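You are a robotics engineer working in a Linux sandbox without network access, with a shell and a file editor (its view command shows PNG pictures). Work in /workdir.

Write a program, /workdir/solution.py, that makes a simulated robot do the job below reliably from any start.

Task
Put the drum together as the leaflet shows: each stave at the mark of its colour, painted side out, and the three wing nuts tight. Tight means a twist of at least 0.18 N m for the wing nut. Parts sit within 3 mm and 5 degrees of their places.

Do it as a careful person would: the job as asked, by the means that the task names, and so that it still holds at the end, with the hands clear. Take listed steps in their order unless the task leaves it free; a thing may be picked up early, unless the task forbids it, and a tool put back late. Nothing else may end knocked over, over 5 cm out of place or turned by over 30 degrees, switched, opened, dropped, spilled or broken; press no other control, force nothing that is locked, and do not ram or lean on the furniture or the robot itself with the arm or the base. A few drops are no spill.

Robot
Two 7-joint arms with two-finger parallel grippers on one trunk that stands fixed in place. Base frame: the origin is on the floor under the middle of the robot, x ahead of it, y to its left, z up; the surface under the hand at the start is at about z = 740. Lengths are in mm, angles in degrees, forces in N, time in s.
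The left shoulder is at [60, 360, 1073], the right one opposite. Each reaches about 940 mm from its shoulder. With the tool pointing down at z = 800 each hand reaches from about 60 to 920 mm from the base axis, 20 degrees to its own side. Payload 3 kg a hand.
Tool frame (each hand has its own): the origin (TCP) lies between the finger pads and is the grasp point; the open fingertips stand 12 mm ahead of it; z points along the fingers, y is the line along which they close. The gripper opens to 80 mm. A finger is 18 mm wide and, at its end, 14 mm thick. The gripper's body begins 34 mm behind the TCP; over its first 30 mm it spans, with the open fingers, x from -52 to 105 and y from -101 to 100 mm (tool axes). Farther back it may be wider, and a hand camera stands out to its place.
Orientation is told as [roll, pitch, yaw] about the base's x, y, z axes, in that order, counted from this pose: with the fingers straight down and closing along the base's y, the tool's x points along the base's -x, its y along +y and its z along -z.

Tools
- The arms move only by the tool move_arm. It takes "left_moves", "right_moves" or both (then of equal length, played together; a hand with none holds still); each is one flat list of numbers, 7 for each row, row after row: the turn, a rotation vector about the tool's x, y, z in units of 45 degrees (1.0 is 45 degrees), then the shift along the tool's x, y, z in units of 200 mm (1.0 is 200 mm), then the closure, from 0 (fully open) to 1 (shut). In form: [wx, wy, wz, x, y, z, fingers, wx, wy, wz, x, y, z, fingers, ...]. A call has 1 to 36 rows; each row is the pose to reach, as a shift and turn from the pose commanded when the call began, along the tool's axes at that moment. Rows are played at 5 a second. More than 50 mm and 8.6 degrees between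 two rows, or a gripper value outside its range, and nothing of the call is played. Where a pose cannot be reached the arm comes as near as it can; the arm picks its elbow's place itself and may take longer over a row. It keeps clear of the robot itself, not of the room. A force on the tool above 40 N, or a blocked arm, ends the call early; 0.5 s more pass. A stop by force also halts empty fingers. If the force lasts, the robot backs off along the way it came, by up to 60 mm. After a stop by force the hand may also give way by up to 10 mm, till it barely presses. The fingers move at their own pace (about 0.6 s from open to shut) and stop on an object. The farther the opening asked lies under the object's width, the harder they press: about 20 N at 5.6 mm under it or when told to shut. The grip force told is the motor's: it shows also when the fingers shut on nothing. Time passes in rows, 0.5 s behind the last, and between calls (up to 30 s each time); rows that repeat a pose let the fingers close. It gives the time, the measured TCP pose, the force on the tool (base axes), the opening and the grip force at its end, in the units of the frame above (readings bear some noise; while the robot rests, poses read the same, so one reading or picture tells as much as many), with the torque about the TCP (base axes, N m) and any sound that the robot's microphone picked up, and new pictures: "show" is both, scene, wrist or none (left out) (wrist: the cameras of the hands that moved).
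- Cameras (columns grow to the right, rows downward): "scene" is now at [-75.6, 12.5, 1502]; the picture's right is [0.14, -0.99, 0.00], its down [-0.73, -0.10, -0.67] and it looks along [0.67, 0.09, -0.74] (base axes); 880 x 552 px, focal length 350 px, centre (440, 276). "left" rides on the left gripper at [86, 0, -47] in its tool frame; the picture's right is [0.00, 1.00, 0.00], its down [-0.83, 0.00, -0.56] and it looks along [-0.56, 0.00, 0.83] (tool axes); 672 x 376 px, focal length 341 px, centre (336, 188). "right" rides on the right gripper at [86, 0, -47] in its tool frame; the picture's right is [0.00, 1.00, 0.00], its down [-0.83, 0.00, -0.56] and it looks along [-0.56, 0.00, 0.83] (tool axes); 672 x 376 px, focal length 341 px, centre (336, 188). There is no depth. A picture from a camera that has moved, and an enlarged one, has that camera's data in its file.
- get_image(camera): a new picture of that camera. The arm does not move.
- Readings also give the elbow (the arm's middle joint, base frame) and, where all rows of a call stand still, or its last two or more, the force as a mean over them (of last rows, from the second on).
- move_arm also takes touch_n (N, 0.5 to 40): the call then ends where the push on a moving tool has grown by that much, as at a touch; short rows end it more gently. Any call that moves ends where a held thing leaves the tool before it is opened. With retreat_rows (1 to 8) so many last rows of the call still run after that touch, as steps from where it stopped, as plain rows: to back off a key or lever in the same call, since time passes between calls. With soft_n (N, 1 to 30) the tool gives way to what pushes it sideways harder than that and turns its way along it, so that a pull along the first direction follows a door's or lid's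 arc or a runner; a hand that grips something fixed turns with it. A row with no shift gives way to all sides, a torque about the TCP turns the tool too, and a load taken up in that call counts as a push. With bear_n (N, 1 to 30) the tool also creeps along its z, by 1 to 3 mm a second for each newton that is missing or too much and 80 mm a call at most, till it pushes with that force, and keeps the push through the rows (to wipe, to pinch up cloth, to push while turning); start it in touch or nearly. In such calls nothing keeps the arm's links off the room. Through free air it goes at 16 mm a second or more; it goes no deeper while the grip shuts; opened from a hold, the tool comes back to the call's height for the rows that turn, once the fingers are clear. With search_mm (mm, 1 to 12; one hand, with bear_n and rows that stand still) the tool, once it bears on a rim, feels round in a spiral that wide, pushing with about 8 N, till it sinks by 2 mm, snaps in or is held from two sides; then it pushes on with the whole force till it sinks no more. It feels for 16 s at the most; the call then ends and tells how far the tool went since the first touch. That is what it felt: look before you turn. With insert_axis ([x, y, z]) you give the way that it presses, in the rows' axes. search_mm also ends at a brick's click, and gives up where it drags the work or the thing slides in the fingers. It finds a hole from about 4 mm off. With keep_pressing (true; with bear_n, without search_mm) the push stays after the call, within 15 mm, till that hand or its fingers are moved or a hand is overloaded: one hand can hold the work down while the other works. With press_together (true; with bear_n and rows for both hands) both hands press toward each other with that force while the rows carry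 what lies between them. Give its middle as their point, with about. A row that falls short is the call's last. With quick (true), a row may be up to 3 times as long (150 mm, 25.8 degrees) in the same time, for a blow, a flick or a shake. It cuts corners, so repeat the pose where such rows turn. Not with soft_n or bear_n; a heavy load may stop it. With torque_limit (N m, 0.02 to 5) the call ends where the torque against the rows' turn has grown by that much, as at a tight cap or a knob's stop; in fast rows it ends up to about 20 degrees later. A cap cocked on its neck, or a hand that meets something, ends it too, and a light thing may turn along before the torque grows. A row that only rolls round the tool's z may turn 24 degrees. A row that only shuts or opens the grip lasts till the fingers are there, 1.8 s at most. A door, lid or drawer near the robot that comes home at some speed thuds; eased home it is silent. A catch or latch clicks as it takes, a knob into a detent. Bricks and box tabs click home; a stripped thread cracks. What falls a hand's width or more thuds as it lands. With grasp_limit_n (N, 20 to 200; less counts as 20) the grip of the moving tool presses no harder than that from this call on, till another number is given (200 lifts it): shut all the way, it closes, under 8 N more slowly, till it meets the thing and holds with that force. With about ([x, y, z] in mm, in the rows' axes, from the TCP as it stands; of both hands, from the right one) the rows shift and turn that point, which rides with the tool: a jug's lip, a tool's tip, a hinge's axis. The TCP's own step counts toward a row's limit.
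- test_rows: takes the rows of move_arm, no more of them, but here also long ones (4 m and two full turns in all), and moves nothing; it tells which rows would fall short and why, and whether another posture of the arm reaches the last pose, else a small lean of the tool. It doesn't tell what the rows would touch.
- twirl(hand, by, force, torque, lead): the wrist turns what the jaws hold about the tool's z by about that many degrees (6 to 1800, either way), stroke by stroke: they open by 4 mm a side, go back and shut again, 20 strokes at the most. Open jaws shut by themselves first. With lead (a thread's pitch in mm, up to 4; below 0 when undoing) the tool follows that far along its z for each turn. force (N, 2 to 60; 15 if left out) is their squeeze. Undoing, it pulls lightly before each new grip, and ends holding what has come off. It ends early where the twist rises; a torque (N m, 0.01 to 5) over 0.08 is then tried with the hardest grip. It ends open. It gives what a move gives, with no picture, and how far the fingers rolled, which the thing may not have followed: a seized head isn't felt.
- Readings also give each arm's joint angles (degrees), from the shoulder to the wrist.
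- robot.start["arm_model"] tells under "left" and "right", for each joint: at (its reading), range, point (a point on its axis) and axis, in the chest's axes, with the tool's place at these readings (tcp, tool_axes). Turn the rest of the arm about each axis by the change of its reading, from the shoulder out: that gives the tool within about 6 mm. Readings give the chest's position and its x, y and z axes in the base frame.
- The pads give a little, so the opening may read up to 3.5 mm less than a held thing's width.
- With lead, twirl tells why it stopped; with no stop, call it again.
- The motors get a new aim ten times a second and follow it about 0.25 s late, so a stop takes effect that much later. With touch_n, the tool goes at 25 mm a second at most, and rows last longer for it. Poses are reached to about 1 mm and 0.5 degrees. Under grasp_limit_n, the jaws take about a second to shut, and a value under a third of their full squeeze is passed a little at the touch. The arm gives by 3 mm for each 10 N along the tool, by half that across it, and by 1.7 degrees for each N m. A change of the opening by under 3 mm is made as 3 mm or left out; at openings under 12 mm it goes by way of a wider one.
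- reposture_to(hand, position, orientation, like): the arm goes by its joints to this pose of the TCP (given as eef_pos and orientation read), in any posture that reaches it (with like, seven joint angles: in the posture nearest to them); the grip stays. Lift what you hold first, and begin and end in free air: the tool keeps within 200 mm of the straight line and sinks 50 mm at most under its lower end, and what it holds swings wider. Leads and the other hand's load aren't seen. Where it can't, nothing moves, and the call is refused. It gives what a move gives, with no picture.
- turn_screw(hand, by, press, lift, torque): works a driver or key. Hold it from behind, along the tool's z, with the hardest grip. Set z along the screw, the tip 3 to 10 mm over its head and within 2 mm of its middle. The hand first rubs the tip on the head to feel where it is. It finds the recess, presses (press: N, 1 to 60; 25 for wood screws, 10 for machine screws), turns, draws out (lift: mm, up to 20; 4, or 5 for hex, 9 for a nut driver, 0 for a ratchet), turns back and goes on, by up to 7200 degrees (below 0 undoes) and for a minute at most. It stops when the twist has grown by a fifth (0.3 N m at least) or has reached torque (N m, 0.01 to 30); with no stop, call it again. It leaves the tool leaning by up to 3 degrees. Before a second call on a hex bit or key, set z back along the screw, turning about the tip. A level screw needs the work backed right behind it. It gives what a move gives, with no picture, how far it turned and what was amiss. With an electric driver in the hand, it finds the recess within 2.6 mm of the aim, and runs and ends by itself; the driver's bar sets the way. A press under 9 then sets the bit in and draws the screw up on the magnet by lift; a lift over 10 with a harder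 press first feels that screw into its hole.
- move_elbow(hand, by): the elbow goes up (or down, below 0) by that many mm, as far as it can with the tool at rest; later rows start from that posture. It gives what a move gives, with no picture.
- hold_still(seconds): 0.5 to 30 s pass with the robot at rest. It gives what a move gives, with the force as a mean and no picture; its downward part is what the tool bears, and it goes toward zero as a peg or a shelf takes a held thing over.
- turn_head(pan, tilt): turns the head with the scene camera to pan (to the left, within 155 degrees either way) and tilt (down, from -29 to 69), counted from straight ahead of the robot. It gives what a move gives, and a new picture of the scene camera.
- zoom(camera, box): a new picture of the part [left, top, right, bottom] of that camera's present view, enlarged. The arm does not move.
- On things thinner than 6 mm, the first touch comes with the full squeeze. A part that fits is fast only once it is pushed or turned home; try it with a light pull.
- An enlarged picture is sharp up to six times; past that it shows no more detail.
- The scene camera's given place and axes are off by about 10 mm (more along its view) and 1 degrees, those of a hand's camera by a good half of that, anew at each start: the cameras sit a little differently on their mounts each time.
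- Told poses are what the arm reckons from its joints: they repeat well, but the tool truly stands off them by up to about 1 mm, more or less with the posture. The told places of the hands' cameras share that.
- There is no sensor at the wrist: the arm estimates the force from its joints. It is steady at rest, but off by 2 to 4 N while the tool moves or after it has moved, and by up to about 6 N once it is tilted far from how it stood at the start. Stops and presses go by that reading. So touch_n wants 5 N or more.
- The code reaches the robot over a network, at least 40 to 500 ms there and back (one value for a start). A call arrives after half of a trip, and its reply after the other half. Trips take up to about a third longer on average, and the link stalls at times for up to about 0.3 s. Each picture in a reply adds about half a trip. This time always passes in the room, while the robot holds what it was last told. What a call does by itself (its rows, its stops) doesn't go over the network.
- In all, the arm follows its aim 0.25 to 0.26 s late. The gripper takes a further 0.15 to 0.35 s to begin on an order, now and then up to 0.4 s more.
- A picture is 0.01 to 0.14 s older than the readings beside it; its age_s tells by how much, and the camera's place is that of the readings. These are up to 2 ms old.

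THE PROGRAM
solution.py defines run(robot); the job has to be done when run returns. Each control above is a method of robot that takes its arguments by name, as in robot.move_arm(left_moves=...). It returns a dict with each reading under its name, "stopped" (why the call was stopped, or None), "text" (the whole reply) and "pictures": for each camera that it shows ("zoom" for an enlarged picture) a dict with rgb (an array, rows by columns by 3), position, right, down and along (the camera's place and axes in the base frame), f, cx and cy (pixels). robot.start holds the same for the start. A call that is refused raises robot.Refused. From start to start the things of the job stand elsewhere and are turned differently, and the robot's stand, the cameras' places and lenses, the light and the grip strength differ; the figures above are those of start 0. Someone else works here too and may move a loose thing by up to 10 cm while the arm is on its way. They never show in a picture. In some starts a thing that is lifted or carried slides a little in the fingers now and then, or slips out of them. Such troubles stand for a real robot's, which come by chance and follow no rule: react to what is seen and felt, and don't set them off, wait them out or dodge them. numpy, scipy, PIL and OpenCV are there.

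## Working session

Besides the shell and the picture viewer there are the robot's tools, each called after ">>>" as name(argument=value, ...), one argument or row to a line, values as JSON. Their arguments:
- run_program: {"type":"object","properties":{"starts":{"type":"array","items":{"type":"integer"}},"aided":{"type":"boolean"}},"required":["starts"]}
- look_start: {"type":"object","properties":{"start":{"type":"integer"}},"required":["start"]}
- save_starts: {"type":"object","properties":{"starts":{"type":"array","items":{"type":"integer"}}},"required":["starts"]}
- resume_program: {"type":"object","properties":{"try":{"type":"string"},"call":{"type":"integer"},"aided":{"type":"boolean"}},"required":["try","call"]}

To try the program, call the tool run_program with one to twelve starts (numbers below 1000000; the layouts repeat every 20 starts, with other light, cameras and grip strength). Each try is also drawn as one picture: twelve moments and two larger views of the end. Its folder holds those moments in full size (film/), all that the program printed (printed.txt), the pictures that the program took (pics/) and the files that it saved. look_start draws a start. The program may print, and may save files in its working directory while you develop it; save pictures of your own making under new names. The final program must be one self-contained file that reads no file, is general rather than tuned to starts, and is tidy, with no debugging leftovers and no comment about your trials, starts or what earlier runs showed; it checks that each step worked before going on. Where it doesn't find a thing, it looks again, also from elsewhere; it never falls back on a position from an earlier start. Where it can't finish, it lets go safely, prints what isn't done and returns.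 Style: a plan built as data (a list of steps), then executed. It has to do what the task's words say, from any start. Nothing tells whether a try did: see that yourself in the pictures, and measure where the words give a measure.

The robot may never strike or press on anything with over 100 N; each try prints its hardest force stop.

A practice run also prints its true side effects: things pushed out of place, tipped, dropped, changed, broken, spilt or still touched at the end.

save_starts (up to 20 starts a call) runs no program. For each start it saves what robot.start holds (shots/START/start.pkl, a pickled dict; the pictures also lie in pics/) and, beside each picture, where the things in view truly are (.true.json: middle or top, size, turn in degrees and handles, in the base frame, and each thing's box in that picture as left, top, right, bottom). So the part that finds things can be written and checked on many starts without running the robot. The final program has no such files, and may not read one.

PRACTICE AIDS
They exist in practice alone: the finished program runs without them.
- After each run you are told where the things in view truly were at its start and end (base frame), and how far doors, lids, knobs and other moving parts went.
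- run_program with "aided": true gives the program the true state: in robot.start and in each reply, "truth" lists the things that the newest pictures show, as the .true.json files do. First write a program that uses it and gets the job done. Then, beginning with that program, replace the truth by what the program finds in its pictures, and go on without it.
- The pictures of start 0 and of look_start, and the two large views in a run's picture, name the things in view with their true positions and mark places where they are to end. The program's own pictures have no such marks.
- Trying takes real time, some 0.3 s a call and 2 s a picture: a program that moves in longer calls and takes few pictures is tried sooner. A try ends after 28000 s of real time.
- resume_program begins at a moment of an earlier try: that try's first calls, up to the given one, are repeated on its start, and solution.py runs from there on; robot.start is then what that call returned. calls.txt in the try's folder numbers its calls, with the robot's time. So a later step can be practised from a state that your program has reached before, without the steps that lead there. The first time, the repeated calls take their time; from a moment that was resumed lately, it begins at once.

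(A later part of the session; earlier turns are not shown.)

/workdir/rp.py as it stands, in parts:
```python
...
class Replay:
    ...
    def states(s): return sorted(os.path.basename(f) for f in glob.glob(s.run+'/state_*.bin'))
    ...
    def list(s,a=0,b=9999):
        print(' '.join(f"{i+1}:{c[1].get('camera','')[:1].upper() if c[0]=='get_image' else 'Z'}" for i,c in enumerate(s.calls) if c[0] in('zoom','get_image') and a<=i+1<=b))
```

```bash
cd /workdir && cat src/g_moves.py
```

```text
# ---------------------------------------------------------------- grasps and routes

WING_HEIGHT, WING_SPAN, WINGS_OPEN = 19.0, 39.3, 54.0


class Grasp:
    """The tool's pose in a part's frame, the opening to come with, and the width that the fingers then meet.

    In a flush one the fingertips go down till they touch what the part lies on. A rough one
    does not square the part, and serves only to fetch it to a better place.
    """

    def __init__(self, tool, opening, width, cost=0.0, flush=False, rough=False):
        self.tool, self.opening, self.width, self.cost = tool, opening, width, cost + rough
        self.flush, self.rough = flush, rough

    def unlikeness(self, grasp):
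        return abs((self.tool - grasp.tool)[:3] * [30, 30, 30, 1]).sum() + 5 * abs(self.opening - grasp.opening)


def upright_grasps(point, yaws, leans, opening, width):
    """Grasps along the part's z with the TCP at the point, leaning about the line of closing."""
    return [Grasp(pose(point, downward(yaw) @ turn(lean * Y)), opening, width, abs(lean) / 90) for yaw in yaws for lean in leans]


def wall_grasps(radius, height, opening, width, bearings):
    return [g for b in bearings for g in upright_grasps(polar(radius, b, height), (b - 90, b + 90), [0], opening, width)]


def closing(ways, leans, tilts=(0,)):
    """Tool axes that come from above and close along those directions, with leans about that line and tilts of it."""
    square = [turn(swing(way * [1, 1, 0], way)) @ downward(heading(way) + side) for way in np.reshape(ways, (-1, 3)) for side in (-90, 90)]
    return [axes @ turn(lean * Y) @ turn(tilt * X) for axes in square for lean in leans for tilt in tilts]


def low_grasps(part, point, attitudes, floor, opening, width, cost=0.0, flush=False, rough=False, least=1.5):
    """Grasps with the fingers as far past the point as the floor lets them go, but the TCP short of it by least."""
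    out = []
    for axes in (axes for axes in attitudes if axes[2, 2] < -0.45):
        tool = pose(apply(part.pose, point), axes) @ shift(x=np.sign(round(axes[2, 0], 3)) * max(3.3, 6.4 * abs(axes[2, 0])))
        lowest = tool[2, 3] + 12 * axes[2, 2] - 9 * abs(axes[2, 0]) - (opening / 2 + 14) * abs(axes[2, 1])
        depth = max((floor + (1 if flush else 2) - lowest) / -axes[2, 2], least)
        if depth < 9.5 + flush:
            out.append(Grasp(inv(part.pose) @ backed(tool, depth), opening, width, cost + angle(axes[:, 2], -Z) / 150,
                             flush and depth > least, rough))
    return out


TOP_GRASPS = upright_grasps([0, 0, -4], (0, 180), (0, -12, 12, -26, 26, -40, 40), 26, 10.5)


def stave_grasps(stave, floor):
    """By the faces at its top end; else across its width, squarely or askew; else by the faces elsewhere."""
    across, face = stave.pose[:3, 0], stave.pose[:3, 1]
    across, leans, out = across * [1, 1, abs(across[2]) > 0.14], (0, -20, 20, -38, 38), []
    for down in 90, 70, 110, 48, 26:
        point, cost = [0, 2.5, -down], abs(down - 80) / 100
        out += low_grasps(stave, point, closing(across, leans), floor - 1, 62, 46, cost, True)
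        out += low_grasps(stave, point, closing(across, leans), floor, 56, 46, cost + 1, least=8)
        out += low_grasps(stave, point, closing(turn(np.outer([-32, -17, 17, 32], Z)) @ across, leans[:3]), floor - 1, 80, 53, cost, True, True)
        for x in -17, 17:
            out += low_grasps(stave, [x, 0, -down], closing(face, leans), floor, 26, 10.5, cost, rough=True)
    for y, down in itertools.product((1.4, -3, 6), (6, 114)):
        out += low_grasps(stave, [0, y, -down], closing(across, leans), floor, 58, 46, rough=True)
    out += low_grasps(stave, [0, 0, -128], closing(face, leans), floor, 24, 7, rough=True, least=4)
    return TOP_GRASPS + [g for g in out if hand_gaps(g.tool, g.opening, STAVE.cloud)[4:].min() > 4]


def nut_grasps(nut, floor):
    """By the tips of its wings; roughly also by its barrel, or aslant."""
    leans = (0, -9, 9, -20, 20, -29, 29, -43, 43)
    if abs(nut.pose[2, 2]) > 0.7:
        wings = heading(nut.pose[:, 1])
        return low_grasps(nut, 17.5 * Z, closing(polar(1, wings), leans), floor, WINGS_OPEN, WING_SPAN) \
            + low_grasps(nut, 17.5 * Z, closing(polar(1, wings), leans, (-12, 12)), floor, WINGS_OPEN, WING_SPAN, rough=True) \
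            + low_grasps(nut, 8 * Z, closing(polar(1, wings + np.array([60, 90, 120])), leans), floor, 44, 18, rough=True)
    wings, roll = heading(nut.pose[:, 2]) + 90, abs(nut.pose[2, 1])
    tips = (15.5 if nut.pose[2, 2] < -0.25 else 17.5) * Z
    out = low_grasps(nut, tips, closing(polar(1, wings), leans[:3] if roll > 0.12 else leans), floor, WINGS_OPEN, WING_SPAN - 3 * roll, 0, True)
    out += low_grasps(nut, 10 * Z, closing(polar(1, wings + 90), leans), floor, 42, 20, 0.3, True, True)
    for side in -1, 1:
        aslant = nut.pose[:3, :3] @ [0, 0.77 * side, -0.63] * [1, 1, 0]
        out += low_grasps(nut, [0, -3.4 * side, 13], closing(aslant, leans), floor, 50, 35, 0, True, True)
    return out


def buffer_grasps(buffer, floor):
    """Across its axis; roughly also with the hand tilted, or by its ends."""
    leans, point = (0, -12, 12, -26, 26, -45, 45), 6 * Z + 3 * buffer.pose[2, :3]
    if abs(buffer.pose[2, 2]) > 0.7:
        return low_grasps(buffer, 6 * Z, closing(polar(1, np.arange(0, 180, 30)), leans), floor, 34, 19) \
            + low_grasps(buffer, point, closing(polar(1, np.arange(0, 180, 10)), span(36, 9), (0, -9, 9)), floor, 28, 19, 0, True, True)
    ends = heading(buffer.pose[:, 2])
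    return low_grasps(buffer, 6 * Z, closing(polar(1, ends + 90), leans), floor, 36, 19) \
        + low_grasps(buffer, point, closing(polar(1, ends + span(40, 20)), leans, (0, -12, 12)), floor, 36, 14, rough=True)


WALL_GRASPS = {
    "ring": wall_grasps(67.3, 21, 40, 21, span(180, 15)[1:]),
    "head": wall_grasps(73.4, 24, 20, 6.5, span(180, 15)[1:]),
    "hoop": wall_grasps(82.4, 19, 18, 5, [b + 120 * k for b in (30, 45, 60, 75, 90) for k in range(3)]),
}


class Planner:
    """Chooses hands, grasps and ways that keep clear of all that is known."""

    def __init__(self, rig, bench):
        self.rig, self.bench, self.tried = rig, bench, []

    def clears_table(self, tool, opening):
        low = hand_heights(tool, opening) - self.bench.floor
        return tool[2, 2] < -0.45 and low[:4].min() > -0.1 and low[4:].min() > 4

    def strain(self, hand, tool, opening, part=None, hover=40):
        """How awkward it is to come to that pose and to leave it; infinite where it cannot be done."""
        arm, floor = self.rig.arms[hand], self.bench.floor
        twist, stretch = abs(arm.wrist(tool)), max(arm.stretch(tool), arm.stretch(raised(tool, min(hover, 40))))
        if twist > 152 or max(stretch, arm.stretch(raised(tool, hover))) > 706 or not self.clears_table(tool, opening):
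            return np.inf
        cloud, tree = self.bench.obstacles(part)
        gaps = hand_gaps(tool, opening, cloud)
        fingers, body = gaps[:4].min(), min(gaps[4:].min(), hand_heights(tool, opening)[4:].min() - floor)
        if fingers < 0.7 or body < 4 or hand_gaps(backed(tool, 38), opening, cloud, 3).min() < 2:
            return np.inf
        if overhung(tool, cloud, 3) or overhung(backed(tool, 38), cloud, 3):
            return np.inf
        joints = arm.posture(tool)
        room = -1 if joints is None else arm.gap(joints, tree, floor)
        if room < 8:
            return np.inf
        return (np.exp(-fingers / 5) + 2 * np.exp(-body / 10) + 2 * np.exp(-room / 20) + (twist / 150) ** 4
                + (max(stretch - 640, 0) / 66) ** 2 + angle(tool[:3, 2], -Z) / 120 + 0.8 * arm.overbent(joints))

    def grasps(self, part):
        if part.kind in WALL_GRASPS:
            return WALL_GRASPS[part.kind]
        return {"stave": stave_grasps, "nut": nut_grasps, "buffer": buffer_grasps}[part.kind](part, self.bench.level_under(part))

    def repeats(self, tool):
        """How often a hand has gone for about that pose before, and the part is there still."""
        return sum(norm(at(tool) - at(t)) < 7 and abs(tool - t)[:3, :3].max() < 0.25 for t in self.tried)

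    def picks(self, part):
        """The ways to take the part, as (cost, hand, grasp), the easiest first. Awkward grasps count only where the others are hard."""
        picks, grasps = [], self.grasps(part)
        for awkward in False, True:
            if not any(cost < 2 for cost, _, _ in picks):
                picks += [(grasp.cost + self.strain(hand, tool, grasp.opening, part) + self.repeats(tool), hand, grasp)
                          for grasp in grasps if (grasp.cost >= 1) == awkward for hand in HANDS for tool in [part.pose @ grasp.tool]]
        return sorted((p for p in picks if p[0] < np.inf), key=lambda p: p[0])

    def room_along(self, hand, path, opening):
        """The least room that the hand, the arm and what is held have along the path."""
        arm, held, floor = self.rig.arms[hand], self.rig.held[hand], self.bench.floor
        (cloud, tree), joints, least = self.bench.obstacles(), self.rig.joints(hand), np.inf
        load = apply(held.pose, held.shape.cloud[::3]) if held else None
        for tool in path:
            joints = arm.solve(tool, joints, 20)
            if joints is None:
                return -np.inf
            least = min(least, *hand_gaps(tool, opening, cloud), *hand_heights(tool, opening) - floor, arm.gap(joints, tree, floor) + 8)
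            if held:
                points = apply(tool, load)
                least = min(least, tree.query(points, distance_upper_bound=60)[0].min(), points[:, 2].min() - floor)
        return least

    def way(self, hand, goal, width):
        """The stops of a way that goes up as far as is needed and across to over the goal, or None."""
        arm, start, ways = self.rig.arms[hand], self.rig.tool(hand), []
        for height in max(start[2, 3], goal[2, 3]) + np.arange(0, 360, 20):
            if ways and height > 1200:
                break
            first, last = (self.drawn_in(arm, raised(frame, height - frame[2, 3])) for frame in (start, goal))
            for stops in [first, last], [first, self.midway(arm, first, last), last]:
                across = [first] + [f for a, b in zip(stops, stops[1:]) for f in arm.between(a, b, 20, 8)]
                ways.append((self.room_along(hand, across, width), stops))
                if ways[-1][0] > -np.inf:
                    break
            if ways[-1][0] > 20:
                break
        room, stops = max(ways, key=lambda w: w[0])
        return stops if room > 6 else None

    def travel(self, hand, goal, opening=None):
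        """Goes up, across, and down to the pose, slowly where the hand passes close to something."""
        rig, width = self.rig, max(self.rig.opening(hand), opening or 0)
        stops = self.way(hand, goal, width)
        if not stops and (rig.joints(hand)[5] < 0 or rig.swivel(hand) > 40):
            rig.unwind(hand)
            stops = self.way(hand, goal, width)
        if not stops:
            raise Trouble(f"there is no way for the {hand} arm")
        leaving, coming = (overhung(frame, self.bench.obstacles()[0], 12) for frame in (rig.tool(hand), goal))
        if leaving:
            self.creep(hand, stops[0])
        rig.move(hand, *stops, *[goal][coming:], opening=opening, step=30 if rig.held[hand] else 40)
        if coming:
            self.creep(hand, goal)

    def creep(self, hand, goal):
        start = self.rig.tool(hand)
        if self.rig.feel_way(hand, goal, 5, 10) > 4:
            self.rig.move(hand, start, step=10)
            raise Trouble(f"something is in the way of the {hand} hand")

    @staticmethod
    def drawn_in(arm, tool):
        """The pose, moved toward the shoulder if the arm would be stretched."""
        excess = max(arm.stretch(tool) - 700, 0)
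        return pose(1.2 * excess * unit((arm.points[0] - at(tool)) * [1, 1, 0])) @ tool

    @staticmethod
    def midway(arm, first, last):
        """A pose half way at a comfortable distance from the shoulder, with the tool upright."""
        middle = level(arm.between(first, last, norm(at(last) - at(first)) / 2 + 1, 400)[0] @ spin(X, 180)) @ spin(X, 180)
        way = (at(middle) - arm.points[0]) * [1, 1, 0]
        return pose(unit(way) * (np.clip(norm(way), 480, 620) - norm(way))) @ middle

    def parking(self, hand):
        return pose([380, 600 * self.rig.arms[hand].side, 1100], downward(0))

    def parked(self, hand):
        return norm(at(self.parking(hand)) - at(self.rig.tool(hand))) < 20

    def park(self, hand):
        if not self.parked(hand):
            self.travel(hand, self.parking(hand))
        if self.rig.swivel(hand) > 40:
            self.rig.unwind(hand)
            self.rig.move(hand, self.parking(hand))

    def call_up(self, hand):
        """Makes room for that hand, and sets its posture right if need be."""
        self.park(other(hand))
        if self.rig.swivel(hand) > 70:
            self.park(hand)


class Move:
    """One carry: a hand takes the part with a grasp and brings it to the goal, a pose of the part.

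    It ends in the seat or on the table. With a second grasp, the other hand takes the part over on the way.
    """

    def __init__(self, cost, part, hand, grasp, goal, seats, second=None):
        self.cost, self.part, self.hand, self.grasp = cost, part, hand, grasp
        self.goal, self.seats, self.second = goal, seats, second


def cheapest(moves):
    return min((m for m in moves if m and m.cost < np.inf), key=lambda m: m.cost, default=None)


class Router:
    """Finds how a part gets to its seat: straight, from hand to hand, or by way of the table."""

    def __init__(self, planner):
        self.planner, self.rig, self.bench = planner, planner.rig, planner.bench

    def first_move(self, step):
        """The next move for the step. What lies on the base is cleared first, and a stray stave is used first."""
        loose = [p for p in self.bench.parts if p.known and not p.placed]
        wanted = [p for p in loose if p.name == step.name]
        strays = sorted((p for p in wanted if not self.bench.in_rack(p)), key=self.bench.on_base, reverse=True)
        for part in loose:
            if part not in strays[:1] and self.bench.on_base(part):
                for move in self.stagings(part, self.planner.picks(part)):
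                    return move
        for parts, stops in itertools.product((strays, [p for p in wanted if p not in strays]), range(3)):
            move = cheapest([self.route(step, part, stops) for part in parts])
            if move:
                return move
        raise Trouble(f"the {step.name} cannot be taken where it is" if wanted else f"the {step.name} is not to be found")

    def route(self, step, part, stops):
        picks = self.planner.picks(part)
        if not stops:
            return self.straight(step, part, picks) or self.passed_on(step, part, picks)
        before = part.pose
        for move in itertools.islice(self.stagings(part, picks), 18):
            part.pose = self.settled(part, move.goal)
            onward = self.route(step, part, stops - 1)
            part.pose = before
            if onward and (onward.cost < 4 or stops > 1):
                return move
        return None

    def seating(self, step, part, hand, grasp, known):
        """The (cost, goal) of the easiest way to set the part in with that grasp."""
        best = (np.inf, None)
        for turned in step.turns:
            goal = self.bench.base.pose @ step.seat @ spin(Z, turned)
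            if step.kind == "buffer" and grasp.tool[2, 2] > 0:
                goal = goal @ shift(z=12) @ spin(X, 180)
            tool = raised(goal @ grasp.tool, step.short + 1.5)
            if angle(tool[:3, 2], -Z) > step.lean or grasp.rough:
                continue
            key = hand, (np.round(tool[:3], 2) + 0.0).tobytes()
            if key not in known:
                known[key] = self.planner.strain(hand, tool, grasp.width + 8, part, step.above)
                if step.kind == "nut":
                    known[key] += abs(self.rig.arms[hand].wrist(tool) - 115) / 20
            best = min(best, (known[key], goal), key=lambda b: b[0])
        return best

    def straight(self, step, part, picks):
        best, known = None, {}
        for cost, hand, grasp in picks:
            if best and cost > best.cost - 0.2:
                break
            more, goal = self.seating(step, part, hand, grasp, known)
            best = cheapest([best, Move(cost + more, part, hand, grasp, goal, True)])
        return best

    def passed_on(self, step, part, picks):
        """For a stave that is taken across its width, well below its top: the other hand takes it over by the top."""
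        best, known = None, {}
        for cost, hand, grasp in picks:
            if best and cost > best.cost - 1:
                break
            if step.kind == "stave" and grasp.width > 40 and grasp.tool[2, 3] < -60 and not grasp.rough:
                meeting, giver = self.meeting(hand, grasp.tool), apply(grasp.tool, HAND.cloud)
                cost += self.planner.strain(hand, meeting @ grasp.tool, grasp.opening, part, 0)
                for second in TOP_GRASPS:
                    room = hand_gaps(second.tool, second.opening, giver).min()
                    if cost < np.inf and room > 25 and second.cost < 0.3:
                        more, goal = self.seating(step, part, other(hand), second, known)
                        more += self.planner.strain(other(hand), meeting @ second.tool, second.opening, part, 0) + 15 / room
                        best = cheapest([best, Move(cost + second.cost + more - 1.2, part, hand, grasp, goal, True, second)])
        return best

    def meeting(self, giver, tool):
        """The stave's pose for the handing over, in which the two hands lean alike, each to its own side."""
        side = self.rig.arms[giver].side
        down, apart = unit(tool[:3, 2] - Z), unit(tool[:3, 2] + Z)
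        axes = Rotation.align_vectors([-Z, -side * Y], [down, apart])[0].as_matrix()
        return pose([470, -30 * side, self.bench.floor + 340], axes)

    def attitudes(self, part, grasp):
        """How the part may be turned when it is put down, as (cost, axes), the best first.

        A stave is laid flat, or so nearly that it sinks the rest of the way. A small part is set upright if it can be.
        """
        axes, line = part.pose[:3, :3], (part.pose @ grasp.tool)[:3, 1]
        if part.kind == "stave":
            axes = turn(swing(line, line * [1, 1, 0])) @ axes
            axes, way = turn(swing(axes[:, 2], axes[:, 2] * [1, 1, 0])) @ axes, unit(line * [1, 1, 0])
            return [(abs(slope) / 25, turn(way * (slope + over)) @ axes) for slope in (0, -20, 20, -38, 38) for over in (0, 180)]
        ends = [axes[:, 2], -axes[:, 2]] if part.kind == "buffer" else [axes[:, 2]]
        if part.kind in WALL_GRASPS or max(end[2] for end in ends) > 0.7:
            return [(0, turn(swing(axes[:, 2] * np.sign(axes[2, 2]), Z)) @ axes)]
        if grasp.rough:
            return [(0, axes)]
        out = [(8, turn(swing(axes[:, 2], axes[:, 2] * [1, 1, 0])) @ axes)]
        for end, tilt in itertools.product(ends, (0, 12, 24, 34)):
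            way = line * np.sign(np.cross(end, Z) @ line)
            out.append((tilt / 30, turn(way * (angle(end, Z) - tilt)) @ axes))
        return sorted(out, key=lambda o: o[0])

    def settled(self, part, goal):
        """How the part comes to rest when it is let go in that pose. A nut on its side may well tip onto its wings."""
        axes = goal[:3, :3]
        if self.bench.in_rack(Body(part.kind, part.shape, goal)):
            return goal
        upright = abs(axes[2, 2]) > 0.7 and part.kind != "stave"
        lying = polar(1, heading(axes[:, 2]), -0.49 * (part.kind == "nut"))
        axes = turn(swing(axes[:, 2], Z * np.sign(axes[2, 2]) if upright else lying)) @ axes
        if part.kind == "stave":
            axes = turn(swing(axes[:, 1], Z if axes[2, 1] > -0.1 else -Z)) @ axes
        return pose(middle_of(part, goal) * [1, 1, 0]) @ resting(part.shape, axes, self.bench.floor)

    def racking(self, part, hand, grasp):
        """The easiest move that stands a stave in a free slot of the rack, or None."""
        goals = [slot @ spin(Z, turned) for slot in self.bench.rack_slots() for turned in (0, 180)
                 if part.kind == "stave" and not self.bench.taken(part, slot)]
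        return cheapest(Move(self.planner.strain(hand, raised(goal @ grasp.tool, 1), grasp.opening, part, 140),
                             part, hand, grasp, goal, False) for goal in goals)

    def stagings(self, part, picks):
        """Moves to free spots of the table, the easiest for each spot first."""
        room = {"stave": 72, "ring": 85, "head": 92, "hoop": 112}.get(part.kind, 40)
        ways = [Move(cost + more, part, hand, grasp, resting(part.shape, axes, self.bench.floor), False)
                for cost, hand, grasp in picks[:60] for more, axes in self.attitudes(part, grasp)]
        ways = [w for w in ways if self.planner.clears_table(raised(w.goal @ w.grasp.tool, 1), w.grasp.opening)]
        for spot in self.bench.free_spots(room, part):
            moves = []
            for way in sorted(ways, key=lambda w: w.cost)[:24]:
                if not any(m.cost < way.cost - 1 for m in moves):
                    for goal in spread_out(way.goal, spot[None], span(180, 45)[1:]):
                        strain = self.planner.strain(way.hand, raised(goal @ way.grasp.tool, 1), way.grasp.opening, part)
                        moves += [Move(way.cost + strain, part, way.hand, way.grasp, goal, False)] if strain < np.inf else []
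            kept = []
            for move in sorted(moves, key=lambda m: m.cost):
                if len(kept) < 6 and all(norm(turn_of(inv(k.goal) @ move.goal)) > 40 for k in kept):
                    kept.append(move)
                    yield move
```

```bash
cd /workdir && cat src/a_geom.py src/b_shapes.py; cat hooks.py; cat rp.py; cat build.py
```

```text
"""Puts the drum together: staves, bearing ring, head, hoop, buffers and wing nuts.

Every part has a model of its edges, which is fitted to the pictures of the scene camera and of
the hands' cameras. Lengths are in mm and angles in degrees; a pose is a 4 x 4 matrix.
"""
import contextlib
import itertools

import cv2
import numpy as np
from scipy import ndimage
from scipy.optimize import least_squares
from scipy.spatial import cKDTree
from scipy.spatial.transform import Rotation

# ---------------------------------------------------------------- geometry

X, Y, Z = np.eye(3)
FINGERS_DOWN = np.diag([-1.0, 1.0, -1.0])
HANDS = ("left", "right")


class Trouble(Exception):
    """A step did not go as it should."""


def other(hand):
    return HANDS[hand == "left"]


def unit(v):
    v = np.asarray(v, float)
    return v / np.maximum(np.linalg.norm(v, axis=-1, keepdims=True), 1e-12)


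def norm(v):
    return float(np.linalg.norm(v))


def turn(vector):
    return Rotation.from_rotvec(vector, degrees=True).as_matrix()


def turn_of(matrix):
    return Rotation.from_matrix(matrix[:3, :3]).as_rotvec(degrees=True)


def pose(place=(0, 0, 0), axes=np.eye(3)):
    place, axes = np.asarray(place, float), np.asarray(axes, float)
    out = np.zeros(np.broadcast_shapes(place.shape[:-1], axes.shape[:-2]) + (4, 4))
    out[..., :3, :3], out[..., :3, 3], out[..., 3, 3] = axes, place, 1
    return out


def shift(x=0.0, y=0.0, z=0.0):
    return pose([x, y, z])


def spin(axis, angle):
    return pose(axes=turn(np.multiply.outer(angle, axis)))


def inv(frame):
    return np.linalg.inv(frame)


def apply(frame, points):
    return np.asarray(points, float) @ frame[:3, :3].T + frame[:3, 3]


def at(frame):
    return frame[..., :3, 3]


def heading(v):
    return float(np.degrees(np.arctan2(v[1], v[0])))


def angle(a, b):
    return float(np.degrees(np.arccos(np.clip(unit(a) @ unit(b), -1, 1))))


def wrap(degrees, period=360):
    return (degrees + period / 2) % period - period / 2


def polar(r, degrees, z=0.0):
    a = np.radians(degrees)
    return np.stack(np.broadcast_arrays(r * np.cos(a), r * np.sin(a), float(z)), -1)


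def swing(a, b):
    """The shortest turn that takes direction a to direction b, as a rotation vector."""
    return unit(np.cross(a, b)) * angle(a, b)


def level(frame):
    """The frame with its z set upright."""
    return pose(at(frame), turn(swing(frame[:3, 2], Z)) @ frame[:3, :3])


def span(reach, step):
    n = int(round(reach / step))
    return np.arange(-n, n + 1) * float(step)


def grid(*axes):
    return np.stack(np.meshgrid(*[np.atleast_1d(a) for a in axes], indexing="ij"), -1).reshape(-1, len(axes))


def varied(frame, pivot, offsets):
    """The frame, shifted and turned by each row of offsets in the axes of pivot."""
    offsets = np.asarray(offsets, float)
    return pivot @ pose(offsets[..., :3], turn(offsets[..., 3:])) @ inv(pivot) @ frame


# ---------------------------------------------------------------- shapes


class Shape:
    """Edges to look for, convex solids that hide what is behind them, and points on the surface.

    An edge sample holds its point, its direction and the normals of the two faces that meet there.
    A smooth one shows only as an outline.
    """

    def __init__(self, edges=(), smooth=(), solids=(), cloud=()):
        self.edges = np.reshape(edges, (-1, 4, 3))
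        self.smooth = np.array(smooth, bool)
        self.solids = list(solids)
        self.cloud = np.reshape(cloud, (-1, 3))

    def __add__(self, other):
        return Shape(np.concatenate([self.edges, other.edges]), np.concatenate([self.smooth, other.smooth]),
                     self.solids + other.solids, np.concatenate([self.cloud, other.cloud]))

    def moved(self, frame):
        edges = self.edges @ frame[:3, :3].T
        edges[:, 0] += at(frame)
        return Shape(edges, self.smooth, [s @ inv(frame) for s in self.solids], apply(frame, self.cloud))

    def around(self, count):
        return sum((self.moved(spin(Z, 360 * k / count)) for k in range(count)), Shape())

    def where(self, test):
        keep = test(*self.edges[:, 0].T)
        return Shape(self.edges[keep], self.smooth[keep], self.solids, self.cloud)

    def unseen(self):
        return Shape(solids=self.solids, cloud=self.cloud)


def line(a, b, first, second, step, smooth=False):
    a, b = np.asarray(a, float), np.asarray(b, float)
    n = max(1, int(round(norm(b - a) / step)))
    points = a + (b - a) * (np.arange(n)[:, None] + 0.5) / n
    return Shape(np.stack(np.broadcast_arrays(points, unit(b - a), first, second), 1), [smooth] * n)


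def prism(corners, low, high, step=4.0, hollow=False):
    """An upright prism over a convex outline that runs anticlockwise, or a hole of that form."""
    a = np.column_stack([np.asarray(corners, float)[:, :2], np.zeros(len(corners))])
    b = np.roll(a, -1, 0)
    normals = unit(np.cross(b - a, Z)) * (-1 if hollow else 1)
    shape = Shape()
    for p, q, n, before in zip(a, b, normals, np.roll(normals, 1, 0)):
        shape += line(p + high * Z, q + high * Z, Z, n, step) + line(p + low * Z, q + low * Z, -Z, n, step)
        shape += line(p + low * Z, p + high * Z, before, n, max(step, (high - low) / 24), angle(before, n) < 20)
    if not hollow:
        sides = np.column_stack([normals, -(normals * a).sum(1)])
        shape.solids = [np.vstack([sides, [0, 0, 1, -high], [0, 0, -1, low]])]
        rim = np.concatenate([np.linspace(p, q, int(norm(q - p) / 8) + 1, endpoint=False) for p, q in zip(a, b)])
        rim = rim[np.unique(np.round(rim / 4), axis=0, return_index=True)[1]]
        shape.cloud = np.concatenate([rim + z * Z for z in np.linspace(low, high, int((high - low) / 8) + 2)])
    return shape


def box(xs, ys, zs, step=4.0):
    (x0, x1), (y0, y1) = sorted(xs), sorted(ys)
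    return prism([(x0, y0), (x1, y0), (x1, y1), (x0, y1)], *zs, step=step)


def cylinder(r, low, high, step=4.0, hollow=False):
    n = int(np.clip(2.4 * r, 24, 120))
    return prism(polar(r / np.cos(np.pi / n), np.arange(n) * 360 / n), low, high, step, hollow)


def tube(inner, outer, low, high, step=4.0):
    shape = cylinder(outer, low, high, step) + cylinder(inner, low, high, step, hollow=True)
    radii = np.array([1.01 * inner, outer, outer, 1.01 * inner])
    sectors = prism(polar(radii, [-7.5, -7.5, 7.5, 7.5]), low, high).unseen().around(24)
    shape.solids = sectors.solids
    shape.cloud = np.concatenate([shape.cloud, shape.cloud * [inner / outer, inner / outer, 1]])
    return shape


def drawn(points, step=3.0):
    """A line drawn on a level face."""
    return sum((line(a, b, Z, Z, step) for a, b in zip(points[:-1], points[1:])), Shape())


BASE_HEIGHT, SLOT_RADIUS, ROD_RADIUS, ROD_HEIGHT = 26.4, 63.35, 99.0, 200.0
STAVE_LENGTH, TENON, PITCH = 120.0, 12.0, 1.0
THREAD = cylinder(3, -30, -0.9, 1.2).where(lambda x, y, z: z > -29.9)
RACK_HEIGHT, RACK_PLACES = 20.0, grid([-78, 0, 78], [-46, 0, 46])


def base_shape():
    """Origin on the table under the axis, x toward a rod."""
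    top = BASE_HEIGHT
    slot = drawn([[59.9, -12, top], [66.8, -12, top], [66.8, 12, top], [59.9, 12, top], [59.9, -12, top]])
    arc = np.linspace(-16.2, 16.2, 9)
    for inner, outer in (51.5, 58.2), (71.1, 79.2):
        slot += drawn(np.concatenate([polar(inner, arc, top), polar(outer, arc[::-1], top), polar(inner, arc[:1], top)]))
    ear = box((86, 110.8), (-12, 12), (4, 7.8), 2.5).where(lambda x, y, z: (x > 88) & (z > 7.7))
    rod = cylinder(2.7, 12, 170).where(lambda x, y, z: abs(z - 92) < 77) + THREAD.moved(shift(z=ROD_HEIGHT))
    body = cylinder(85, 0, 16).where(lambda x, y, z: z > 15.9) + tube(50, 80, 0, top).unseen()
    body += Shape(cloud=polar(65, span(180, 8), top))
    return slot.moved(spin(Z, 20)).around(9) + (ear + rod.moved(shift(ROD_RADIUS))).around(3) + body


def stave_shape():
    """Origin in the middle of the top end, z up along it, y out of the painted side."""
    outline = np.vstack([[[-20.9, 58, 0], [20.9, 58, 0]], polar(69, np.linspace(70.2, 109.8, 11))]) - [0, 63.5, 0]
    tenon = box((-11.5, 11.5), (-3.2, 2.8), (-STAVE_LENGTH - TENON, -STAVE_LENGTH), 2.5)
    feet = prism(outline * [0.969, 1, 1], -STAVE_LENGTH, 0, 0.6).where(
        lambda x, y, z: (z < 0.1 - STAVE_LENGTH) & (abs(x) > 20.3) & (y < 1.4))
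    return prism(outline, -STAVE_LENGTH, 0, 2.5) + tenon.where(lambda x, y, z: z < -STAVE_LENGTH - 1) + Shape(feet.edges, feet.smooth)


def nut_shape():
    """Origin under the barrel, z along the thread, the wings along y."""
    outline = [(8.4, 2.7), (12, 4), (20, 14), (20, 21), (17, 24), (12, 23), (6, 11)]
    wing = prism(outline, -1.75, 1.75, 1.5).moved(pose(axes=np.column_stack([Y, Z, X])))
    return cylinder(8.5, 0, 11, 1.5) + cylinder(3.3, 0, 11, hollow=True).where(lambda x, y, z: abs(z - 5.5) > 5) \
        + wing.where(lambda x, y, z: (y > 8.7) | (z > 11.2)).around(2)


def hoop_shape():
    """Origin under the middle, x toward an ear."""
    ear = box((84, 111), (-12.5, 12.5), (13, 16), 2.5).where(lambda x, y, z: (x > 86) & (z > 15.9))
    hole = cylinder(3.8, 13, 16, hollow=True).where(lambda x, y, z: z > 15.9).moved(shift(ROD_RADIUS))
    wall = tube(79.7, 85.1, 0, 16).where(
        lambda x, y, z: (abs(wrap(np.degrees(np.arctan2(y, x)), 120)) > 9) | (np.hypot(x, y) < 82))
    return wall + (ear + hole).around(3)


def fingers_shape(opening):
    """The fingers in the tool's frame, with the edges that the hand's camera sees of them."""
    y = opening / 2
    finger = line([8.8, y + 1, 9.7], [8.8, y + 13, 9.7], X, X, 1)
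    finger += line([8.8, y + 9.05, -6], [8.8, y + 9.05, 8.5], X, X, 0.7) + line([8.8, y + 14.05, -6], [8.8, y + 14.05, 7], X, X, 1)
    finger += box((-8.8, 8.8), (y + 0.5, y + 14), (-7.3, 9.7)).unseen()
    finger += box((-10.5, 10.5), (y + 2, y + 24), (-34, -7.3)).unseen()
    return finger + finger.moved(pose(axes=np.diag([1.0, -1.0, 1.0])))


BASE, STAVE, NUT, HOOP = base_shape(), stave_shape(), nut_shape(), hoop_shape()
RING = tube(56.6, 78, 0, 21)
HEAD = tube(70.4, 76.5, 8.7, 22) + cylinder(86.3, 0, 8.7) + Shape(cloud=grid(span(48, 12), span(48, 12), 8.7))
BUFFER = cylinder(10, 0, 12, 1.5) + cylinder(3.5, 0, 12, hollow=True).where(lambda x, y, z: abs(z - 6) > 5.9)
RACK = box((-115, 115), (-62, 62), (0, RACK_HEIGHT), 6) + Shape(cloud=grid(span(108, 12), span(48, 12), RACK_HEIGHT))
FULL_RACK = sum((STAVE.moved(shift(*p, RACK_HEIGHT + STAVE_LENGTH)) for p in RACK_PLACES), RACK.unseen())
LEAFLET = box((0, 2), (-210, 210), (0, 297), 12).where(lambda x, y, z: x < 0.1).moved(shift(z=2) @ spin(Y, 30))
LEAFLET.cloud = apply(spin(Y, 30), grid(0, span(210, 15), np.arange(0, 301, 15)))




# ======== development hooks
import pickle as _pk, zlib as _z, time as _t, traceback as _tb, base64 as _b64, io as _io
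np.set_printoptions(precision=2,suppress=True,linewidth=200)
_LOG=open('log.txt','w') if not globals().get('OFFLINE') else __import__('sys').stdout
np.set_printoptions(legacy='1.25')
def say(*a): print(*a,file=_LOG,flush=True)
def _six(T): return np.r_[at(T),turn_of(T)]
def _strip(o):
    if isinstance(o,dict): return {k:(('crc',_z.crc32(np.ascontiguousarray(v).tobytes())) if k=='rgb' else _strip(v)) for k,v in o.items()}
    return o
class _Rec:
    def __init__(s,robot): s.robot=robot; s.start=robot.start; s.Refused=robot.Refused; s.n=FIRST; s.f=open('calls.pkl','wb'); _pk.dump(dict(_strip(robot.start),first=FIRST),s.f)
    def __getattr__(s,name):
        def call(**k):
            s.n+=1
            try: r=getattr(s.robot,name)(**k)
            except s.robot.Refused as e:
                _pk.dump((name,k,str(e)),s.f); s.f.flush(); say('#',s.n,name,'REFUSED',e); raise
            _pk.dump((name,k,_strip(r)),s.f); s.f.flush()
            if name=='move_arm':
                h='left' if 'left_moves' in k else 'right'
                ex=[x for x in r['text'].split('\n') if not any(q in x for q in('clock','_eef_pos','_orientation','_contact_f','_moment','_gripper_','_joint an','_elbow','chest ','head pan','joints allow','stops so far','_mean force'))]
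                say('  #',s.n,h[0],len(k[h+'_moves'])//7,{a:b for a,b in k.items() if 'moves' not in a} or '','t',r['clock'],r[h+'_eef_pos'],r[h+'_orientation'],'F',r[h+'_contact_force'],'M',r[h+'_moment'],'w',r[h+'_gripper_width'],r[h+'_gripper_force'],ex or '')
            return r
        return call
_SHAPES={k:v for k,v in globals().items() if isinstance(v,Shape)}
_CLS={k:v for k,v in globals().items() if isinstance(v,type)}
class _P(_pk.Pickler):
    def persistent_id(s,o):
        if isinstance(o,Shape):
            for k,v in _SHAPES.items():
                if v is o: return 'S'+k
        if isinstance(o,type) and _CLS.get(o.__name__) is o and o.__name__ not in('cKDTree','Rotation'): return 'C'+o.__name__
        if hasattr(o,'Refused') and not isinstance(o,type): return 'R'
def _dump(w):
    w.bench.crowd=(None,None,None); w.rig.wide=dict(w.rig.wide); rgb=w.rig.wide['rgb']; w.rig.wide['rgb']=np.shape(rgb)
    rd=w.rig.reading; w.rig.reading={k:v for k,v in rd.items() if k not in('pictures','truth')}
    f=_io.BytesIO(); _P(f).dump(w); w.rig.wide['rgb']=rgb; return _z.compress(f.getvalue())
def _undump(data,robot):
    class U(_pk.Unpickler):
        def persistent_load(s,k): return robot if k=='R' else (_SHAPES if k[0]=='S' else _CLS)[k[1:]]
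    w=U(_io.BytesIO(_z.decompress(data))).load(); w.rig.wide['rgb']=np.zeros(w.rig.wide['rgb'],np.uint8); return w
def _wrap(cls,name,after=None,before=None):
    f=getattr(cls,name)
    def g(s,*a,**k):
        pre=before(s,*a,**k) if before else None; t=_t.process_time()
        r=f(s,*a,**k)
        if after: say(' ',name,*after(s,r,pre,*a,**k),'(%.1fs)'%(_t.process_time()-t))
        return r
    setattr(cls,name,g)
def _before_do(s,step):
    i=s.plan.index(step); n=getattr(s.rig.robot,'n',0); say('== step',i,step.name,'call',n,'t',s.rig.reading['clock'])
    if not globals().get('OFFLINE'): open('state_%02d_%04d.bin'%(i,n),'wb').write(_dump(s))
    if i>=STOP: raise SystemExit
_wrap(Worker,'do',before=_before_do)
def _before_survey(s):
    n=getattr(s.rig.robot,'n',0); say('== survey call',n,'t',s.rig.reading['clock'])
    if not globals().get('OFFLINE'): s.surveying=True; open('state_99_%04d.bin'%n,'wb').write(_dump(s)); s.surveying=False
_wrap(Worker,'survey',lambda s,r,p:(''.join('+' if x.done else '-' for x in s.plan),[b.name for b in s.bench.missing()]),_before_survey)
_wrap(Router,'first_move',lambda s,r,p,*a:(r.part.name,_six(r.part.pose).round(),round(r.cost,2),r.hand,'grasp',_six(r.grasp.tool@spin(Y,180)).round(),'seat' if r.seats else ('stage',_six(r.goal).round().tolist()),'PASS' if r.second else ''))
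_wrap(Bench,'calibrate',lambda s,r,p,h,v:(h,_six(s.rig.mounts[h].pose),'base',_six(s.base.pose),[round(support([x],s.base,[]),2) for x in v],[round(support([x],x.fingers[HANDS.index(h)],[]),2) for x in v]))
_wrap(Bench,'take_stock',lambda s,r,p,*a:(_six(s.rig.mounts['scene'].pose),s.marks,[(b.name,at(b.pose).round().tolist()) for b in s.bodies if b.kind!='stave']))
_wrap(Bench,'find_missing',lambda s,r,p,*a:([(b.name,_six(b.pose).round().tolist() if b.known else None) for b in p],),lambda s,*a:[b for b in s.parts if not b.known])
_wrap(Bench,'track_base',lambda s,r,p,sc,cl=None:(_six(s.base.pose),'sup',[round(support([v],s.base,s.bodies),2) for v in(sc,cl) if v],'scene off',_six(inv(pose(middle_of(s.base)))@sc.pose@inv(sc.told@s.rig.mounts['scene'].pose)@pose(middle_of(s.base)))))
_wrap(Bench,'track_held',lambda s,r,p,v,part:(round(r,2),[round(support([x],part,s.bodies),2) for x in v],'moved',_six(part.pose@inv(p))),lambda s,v,part:part.pose)
_wrap(Bench,'spot',lambda s,r,p,v,part,*a:(part.name,round(r[0],2),'at',at(r[1]),'moved',at(r[1])-at(p),turn_of(r[1]@inv(p))),lambda s,v,part,*a:part.pose)
_wrap(Worker,'pull_tight',lambda s,r,p,h,nut,*a:(h,r,_six(nut.pose),'idle',np.median(s.idle[h]).round(2)))
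_wrap(Bench,'track_drag',lambda s,r,p,*a:(round(r,2),_six(s.base.pose)))
_wrap(Bench,'track_rack',lambda s,r,p,v:(_six(s.rack.pose),_six(p)),lambda s,v:s.rack.pose)
_wrap(Bench,'review',lambda s,r,p,v,parts:([b.name for b in parts if not b.known],))
_wrap(Bench,'identify',lambda s,r,p,v,kind,f:(kind,_six(f),'z',f[:3,2],'y',f[:3,1]))
_T=Trouble.__init__
def _ti(s,*a): _T(s,*a); say('!! TROUBLE',*a)
Trouble.__init__=_ti
_run=run
if globals().get('DROPS'):
    _play=Rig.play; _rng=None; _left={}; _count=[0]
    def _play2(s,hand,path,opening=None,**o):
        global _rng
        if _rng is None: _rng=np.random.default_rng(int(s.reading['clock']*977+s.robot.start['left_eef_pos'][0]*31+DROPS))
        part=s.held[hand]
        if part and part.kind in DROPKIND and len(path)>2 and opening is None:
            if part not in _left: _left[part]=int(_rng.integers(2,50)) if _rng.random()<DROPP else 1e9
            if _left[part]<len(path):
                k=int(_left[part]); _left[part]=1e9; aim=s.tool(hand); o.pop('touch_n',0)
                rows=[float(v) for i,f in enumerate(path[:k+2][:36]) for v in (*turn_of(inv(aim)@f)/45,*at(inv(aim)@f)/200,1.0 if i<min(k,34) else 1-(s.grip[hand]+8)/80)]
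                s.ask('move_arm',**{hand+'_moves':rows}); s.closure[hand]=rows[-1]; s.release(hand).known=False
                say('INJECT',at(s.tool(hand))); raise Dropped('injected drop')
            _left[part]-=len(path)
        return _play(s,hand,path,opening,**o)
    Rig.play=_play2
def _replan(w):
    w.__dict__.setdefault('idle',dict(left=[],right=[]))
    w.bench.__dict__.setdefault('ghosts',[]); w.__dict__.setdefault('origin',None); w.planner.__dict__.setdefault('tried',[]); w.bench.__dict__.setdefault('at_drum',w.rig.mounts['scene'])
    w.plan+=make_plan(w.bench.marks)[len(w.plan):]; w.router=Router(w.planner)
    for a,b in zip(w.plan,make_plan(w.bench.marks)): a.__dict__={**b.__dict__,**{k:v for k,v in a.__dict__.items() if k in('part','done')}}
    for p in w.bench.parts: p.__dict__.setdefault('covered',p.placed and p.kind!=[s.kind for s in w.plan if s.done][-1])
    for a in w.plan:
        if a.done and a.kind=='buffer': a.part.pose=w.bench.base.pose@a.seat
def run(robot):
    rec=_Rec(robot)
    try:
        if STATE:
            w=_undump(_b64.b64decode(STATE),rec); w.rig.reading=robot.start; w.router=Router(w.planner); _replan(w); exec(PATCH,dict(globals(),w=w)); w.bench.__dict__.setdefault('ghosts',[]); w.__dict__.setdefault('origin',None); getattr(w,'surveying',False) and w.survey(); w.carry_out(); w.clear_hands(); print([s.name for s in w.plan if not s.done])
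        else: _run(rec)
    except SystemExit: pass
    except Exception: say(_tb.format_exc()); print(_tb.format_exc()[-120:])
    say('cpu',_t.process_time())
"""offline replay: from rp import *; R=Replay(run); w=R.worker(step) ..."""
OFFLINE=True; STOP=99; STATE=''; PATCH=''
exec(open('/workdir/dv.py').read())
exec(open('/workdir/hooks.py').read())
import zlib
class End(Exception): pass
class Replay:
    class Refused(Exception): pass
    def __init__(s,run):
        s.run=run if run.startswith('/') else '/workdir/runs/'+run; s.calls=[]
        with open(s.run+'/calls.pkl','rb') as f:
            s._start=pickle.load(f)
            while True:
                try: s.calls.append(pickle.load(f))
                except Exception: break
        s.files=sorted(glob.glob(s.run+'/pics/*.png')); s.crc={}; s.n=0; s.i=0
        c=s.run+'/crc.pkl'
        if os.path.exists(c): s.crc=pickle.load(open(c,'rb'))
        else:
            for f in s.files: s.crc[zlib.crc32(np.ascontiguousarray(np.array(Image.open(f).convert('RGB'))).tobytes())]=f
            pickle.dump(s.crc,open(c,'wb'))
        s.start=s.fill(s._start); s.n=s._start.get('first',0); s.calls=[('none',{},s._start)]*s.n+s.calls
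    def fill(s,o):
        if isinstance(o,dict): return {k:((np.array(Image.open(s.crc[v[1]]).convert('RGB')) if v[1] in s.crc else np.zeros((552,880,3),np.uint8)) if k=='rgb' else s.fill(v)) for k,v in o.items()}
        return o
    def __getattr__(s,name):
        if name.startswith('_'): raise AttributeError(name)
        def call(**k):
            if s.n>=len(s.calls): raise End('no more calls')
            nm,kk,r=s.calls[s.n]
            if nm!=name: raise End(f'call {s.n+1} differs: {nm} vs {name}')
            s.n+=1
            if isinstance(r,str): raise s.Refused(r)
            return s.fill(r)
        return call
    def states(s): return sorted(os.path.basename(f) for f in glob.glob(s.run+'/state_*.bin'))
    def worker(s,name):
        f=sorted(glob.glob(s.run+f'/state_{name}*.bin'))[0]; w=_undump(open(f,'rb').read(),s); s.n=int(f[-8:-4]); _replan(w); w.rig.reading=s.reading(s.n); return w
    def reading(s,n):
        while n>0 and (isinstance(s.calls[n-1][2],str) or 'left_eef_pos' not in s.calls[n-1][2]): n-=1
        return s.calls[n-1][2] if n else s.start
    def view(s,w,n):
        """the picture of call n, with the worker's mounts"""
        nm,k,r=s.calls[n-1]; w.rig.reading=s.reading(n); r=s.fill(r); cam=list(r['pictures'])[0]
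        return w.rig.view(r['pictures'][cam],'scene' if cam=='zoom' else cam)
    def mosaic(s,w,n):
        """the overview whose first tile is call n"""
        tiles=[]; m=n
        while m<=len(s.calls) and s.calls[m-1][0]=='zoom' and abs(np.diff(s.calls[m-1][1]['box'][::2])[0]-220)<1e-6: tiles.append(s.calls[m-1]); m+=1
        ys=sorted({t[1]['box'][1] for t in tiles}); rows=[[s.fill(t[2])['pictures']['zoom'] for t in tiles if t[1]['box'][1]==y] for y in ys]
        w.rig.reading=s.reading(n)
        return w.rig.view(dict(rows[0][0],rgb=np.vstack([np.hstack([t['rgb'] for t in r]) for r in rows])),'scene')
    def list(s,a=0,b=9999):
        print(' '.join(f"{i+1}:{c[1].get('camera','')[:1].upper() if c[0]=='get_image' else 'Z'}" for i,c in enumerate(s.calls) if c[0] in('zoom','get_image') and a<=i+1<=b))
"""build.py [final] | [stop=N] [state=file] [patch=file]"""
import sys,glob,base64
A=dict(a.split('=',1) if '=' in a else (a,1) for a in sys.argv[1:])
s=''.join(open(f).read() for f in sorted(glob.glob('/workdir/src/*.py')))
if 'final' not in A:
    st=base64.b64encode(open(A['state'],'rb').read()).decode() if 'state' in A else ''
    s+=f"\nFIRST={int(A['state'][-8:-4]) if 'state' in A else 0}\nDROPS={A.get('drops',0)}\nDROPP={A.get('p',1)}\nDROPKIND={A.get('kinds','stave').split(',')}\nSTOP={A.get('stop',99)}\nSTATE={st!r}\nPATCH={open(A['patch']).read() if 'patch' in A else ''!r}\n"+open('/workdir/hooks.py').read()
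open('/workdir/solution.py','w').write(s); compile(s,'solution.py','exec'); print(len(s.split('\n')),'lines')
```

```bash
cd /workdir && cat t47.py; cat dv.py; ls runs | tail -30; python - <<'E'
from rp import *
R=Replay('047_start125'); print(R.states()[-8:]); R.list(470,700)
R=Replay('043_start131'); print(R.states()[-8:]); R.list(360,700)
E
```

```text
from rp import *
import rp
R=Replay('043_start131'); w=R.worker('99_0367'); b=w.bench; R.list(367,386)
rec=[]
fs=FINDERS['stave']
def spy(views,st,floor,others,area):
    r=fs(views,st,floor,others,area); print(len(views),np.round(area).tolist(),[(round(q,2),middle_of(st,f).round().tolist()) for q,f in r[:5]]); rec.append(views); return r
FINDERS['stave']=spy
rp._LOG=open('/dev/null','w')
w.survey()
st=[p for p in b.parts if p.kind=='stave' and abs(p.pose[1,3]+101)<5][0]
ims=[]
true=Body('stave',STAVE,np.eye(4))
for v in rec[0][:3]:
    px=v.project(np.array([[846,293,745.]]))[0]; print(px,v.size)
    lo=np.clip(px.astype(int)-[170,120],0,v.size-[340,240]); ims.append(v.rgb[lo[1]:lo[1]+240,lo[0]:lo[0]+340])
ims2=[cv2.resize(overlay(v,[st],b.bodies,maxw=340),(340,240)) for v in rec[-1][:3]]
Image.fromarray(np.vstack([np.hstack(ims),np.hstack(ims2)])).save('v/a.png')
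print([(x.kind,six(x.pose).round()) for x in b.furniture])
import json, glob, time, pickle, sys, os
from PIL import Image
for _f in sorted(glob.glob('/workdir/src/*.py')): exec(compile(open(_f).read(),_f,'exec'))
import dev
from dev import load, save, mosaic_of
np.set_printoptions(precision=2,suppress=True,linewidth=170)
def overlay(v,bodies,others=(),s=2,crop=True,col=(0,255,0),pad=25,maxw=1000,fingers=False):
    pts=[]
    for b in list(bodies)+(v.fingers if fingers else []):
        e=v.showing(b,list(others)+list(bodies)); pts.append(v.project(apply(v.carrier(b)@b.pose,e[:,0])))
    pts=np.concatenate(pts); lo=np.zeros(2,int); hi=v.size
    if crop and len(pts): lo=np.maximum(pts.min(0)-pad,0).astype(int); hi=np.minimum(pts.max(0)+pad,v.size).astype(int)
    s=maxw/max(hi[0]-lo[0],(hi[1]-lo[1])*1.2)
    im=cv2.resize(v.rgb[lo[1]:hi[1],lo[0]:hi[0]],None,fx=s,fy=s,interpolation=cv2.INTER_CUBIC)
    im=(255*(im/255.)**.75).astype(np.uint8)
    for u in pts: cv2.circle(im,tuple(np.round(((u-lo)*s-.5)*16).astype(int).tolist()),18,col,-1,cv2.LINE_AA,4)
    return im
def mount(e):
    m=Mount(); m.pose=pose(e[:3],turn(e[3:6])); return m
def six(T): return np.r_[at(T),turn_of(T)]
NOM=pose([86,0,-47.2],np.column_stack([[0,1,0],[-.8274,0,-.5616],[-.5616,0,.8274]]))
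def hview(f,m,w=None):
    c=load(f); v=View(c,m); h='left' if 'left' in f else 'right'
    return View(c,m,{h:v.told@inv(NOM)},{h:w} if w is not None else None)
def tune(make,P,data,refit=None,reaches=(2,1.5,1,.7,.7,.7)):
    """data: list of (view, body, others); make(**P)->shape"""
    keys=list(P)
    for reach in reaches:
        sh=make(**P)
        for v,b,o in data: b.shape=sh
        if refit: refit()
        D=[]
        for k in keys:
            s2=make(**{**P,k:P[k]+1e-4}); D.append((s2.edges[:,0]-sh.edges[:,0])/1e-4)
        D=np.stack(D,1); idx={tuple(e[:2].ravel().round(6)):i for i,e in enumerate(sh.edges)}
        A=[];B=[];W=[]
        for v,b,o in data:
            e=v.showing(b,o)
            if not len(e): continue
            ii=[idx[tuple(x[:2].ravel().round(6))] for x in e]
            px,ac,off,w,wd=edge_candidates(v,b,e,reach)
            F=v.carrier(b)@b.pose
            J=np.stack([((v.project(apply(F,e[:,0]+1e-3*D[ii,k]))-px)*ac).sum(1)/1e-3 for k in range(len(keys))],1)
            sh_=w*np.exp(-.5*(off/(wd[:,None]*.45))**2); sh_/=sh_.sum(1,keepdims=True)+.15
            A.append(J); W.append(sh_.sum(1)); B.append((sh_*off).sum(1))
        A=np.concatenate(A);W=np.concatenate(W);B=np.concatenate(B)
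        N=A.T@(A*W[:,None])+np.eye(len(keys))*.5
        d=np.linalg.solve(N,A.T@B)
        for k,x in zip(keys,d): P[k]+=x
    print({k:round(float(x),2) for k,x in P.items()}); print('last',d.round(2))
    return P
RUNS=sorted(glob.glob('/workdir/runs/015_start*')+glob.glob('/workdir/runs/016_start*'),key=lambda r:int(r.split('start')[1]))
def truths(s):
    T={}
    for f in glob.glob(f'/workdir/shots/{s%20}/pics/*.true.json'):
        for t in json.load(open(f))['things']: T[(t['name'],tuple(t['centre']))]=t
    return list(T.values())
041_start105
041_start106
041_start107
041_start108
041_start109
042_start110
042_start111
042_start112
042_start113
042_start114
042_start115
042_start116
042_start117
042_start118
042_start119
043_start121
043_start125
043_start126
043_start131
043_start135
043_start136
044_start121
045_start121
046_start135
047_start125
047_start136
047_start137
047_start138
048_start136
049_start136
['state_17_0673.bin', 'state_17_0720.bin', 'state_99_0438.bin', 'state_99_0491.bin', 'state_99_0532.bin', 'state_99_0579.bin', 'state_99_0626.bin', 'state_99_0673.bin']
470:Z 479:R 480:Z 483:R 494:Z 495:Z 496:Z 497:Z 498:Z 499:Z 501:L 503:L 506:R 508:R 511:L 513:L 515:L 517:L 520:R 522:R 526:L 528:L 530:L 532:L 535:Z 536:Z 537:Z 538:Z 539:Z 540:Z 542:R 544:R 547:L 549:L 553:R 555:R 558:L 560:L 562:L 564:L 567:R 569:R 573:L 575:L 577:L 579:L 582:Z 583:Z 584:Z 585:Z 586:Z 587:Z 589:R 591:R 594:L 596:L 600:R 602:R 605:L 607:L 609:L 611:L 614:R 616:R 620:L 622:L 624:L 626:L 629:Z 630:Z 631:Z 632:Z 633:Z 634:Z 636:R 638:R 641:L 643:L 647:R 649:R 652:L 654:L 656:L 658:L 661:R 663:R 667:L 669:L 671:L 673:L 676:Z 677:Z 678:Z 679:Z 680:Z 681:Z 683:R 685:R 688:L 690:L 694:R 696:R 699:L
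['state_99_0367.bin', 'state_99_0388.bin', 'state_99_0411.bin', 'state_99_0474.bin', 'state_99_0491.bin', 'state_99_0514.bin', 'state_99_0536.bin', 'state_99_0560.bin']
360:L 362:L 369:Z 370:Z 371:Z 372:Z 373:Z 374:Z 375:Z 376:Z 377:Z 379:L 381:L 383:L 385:L 388:R 390:Z 391:Z 392:Z 393:Z 394:Z 395:Z 396:Z 397:Z 398:Z 400:R 402:R 405:L 407:L 411:R 413:Z 414:Z 415:Z 416:Z 417:Z 418:Z 419:Z 420:Z 421:Z 423:R 425:R 429:L 431:L 433:L 439:L 440:Z 443:L 444:Z 452:L 454:L 460:L 461:Z 464:L 465:Z 474:L 476:Z 477:Z 478:Z 479:Z 480:Z 481:Z 482:Z 483:Z 484:Z 486:L 488:L 491:R 493:Z 494:Z 495:Z 496:Z 497:Z 498:Z 499:Z 500:Z 501:Z 503:R 505:R 508:L 510:L 514:R 516:Z 517:Z 518:Z 519:Z 520:Z 521:Z 522:Z 523:Z 524:Z 526:R 528:R 531:L 533:L 536:R 539:Z 540:Z 541:Z 542:Z 543:Z 544:Z 545:Z 546:Z 547:Z 549:R 551:R 554:L 556:L 560:R 562:Z 563:Z 564:Z 565:Z 566:Z 567:Z 568:Z 569:Z 570:Z 572:R 574:R 577:L 579:L 582:R
```

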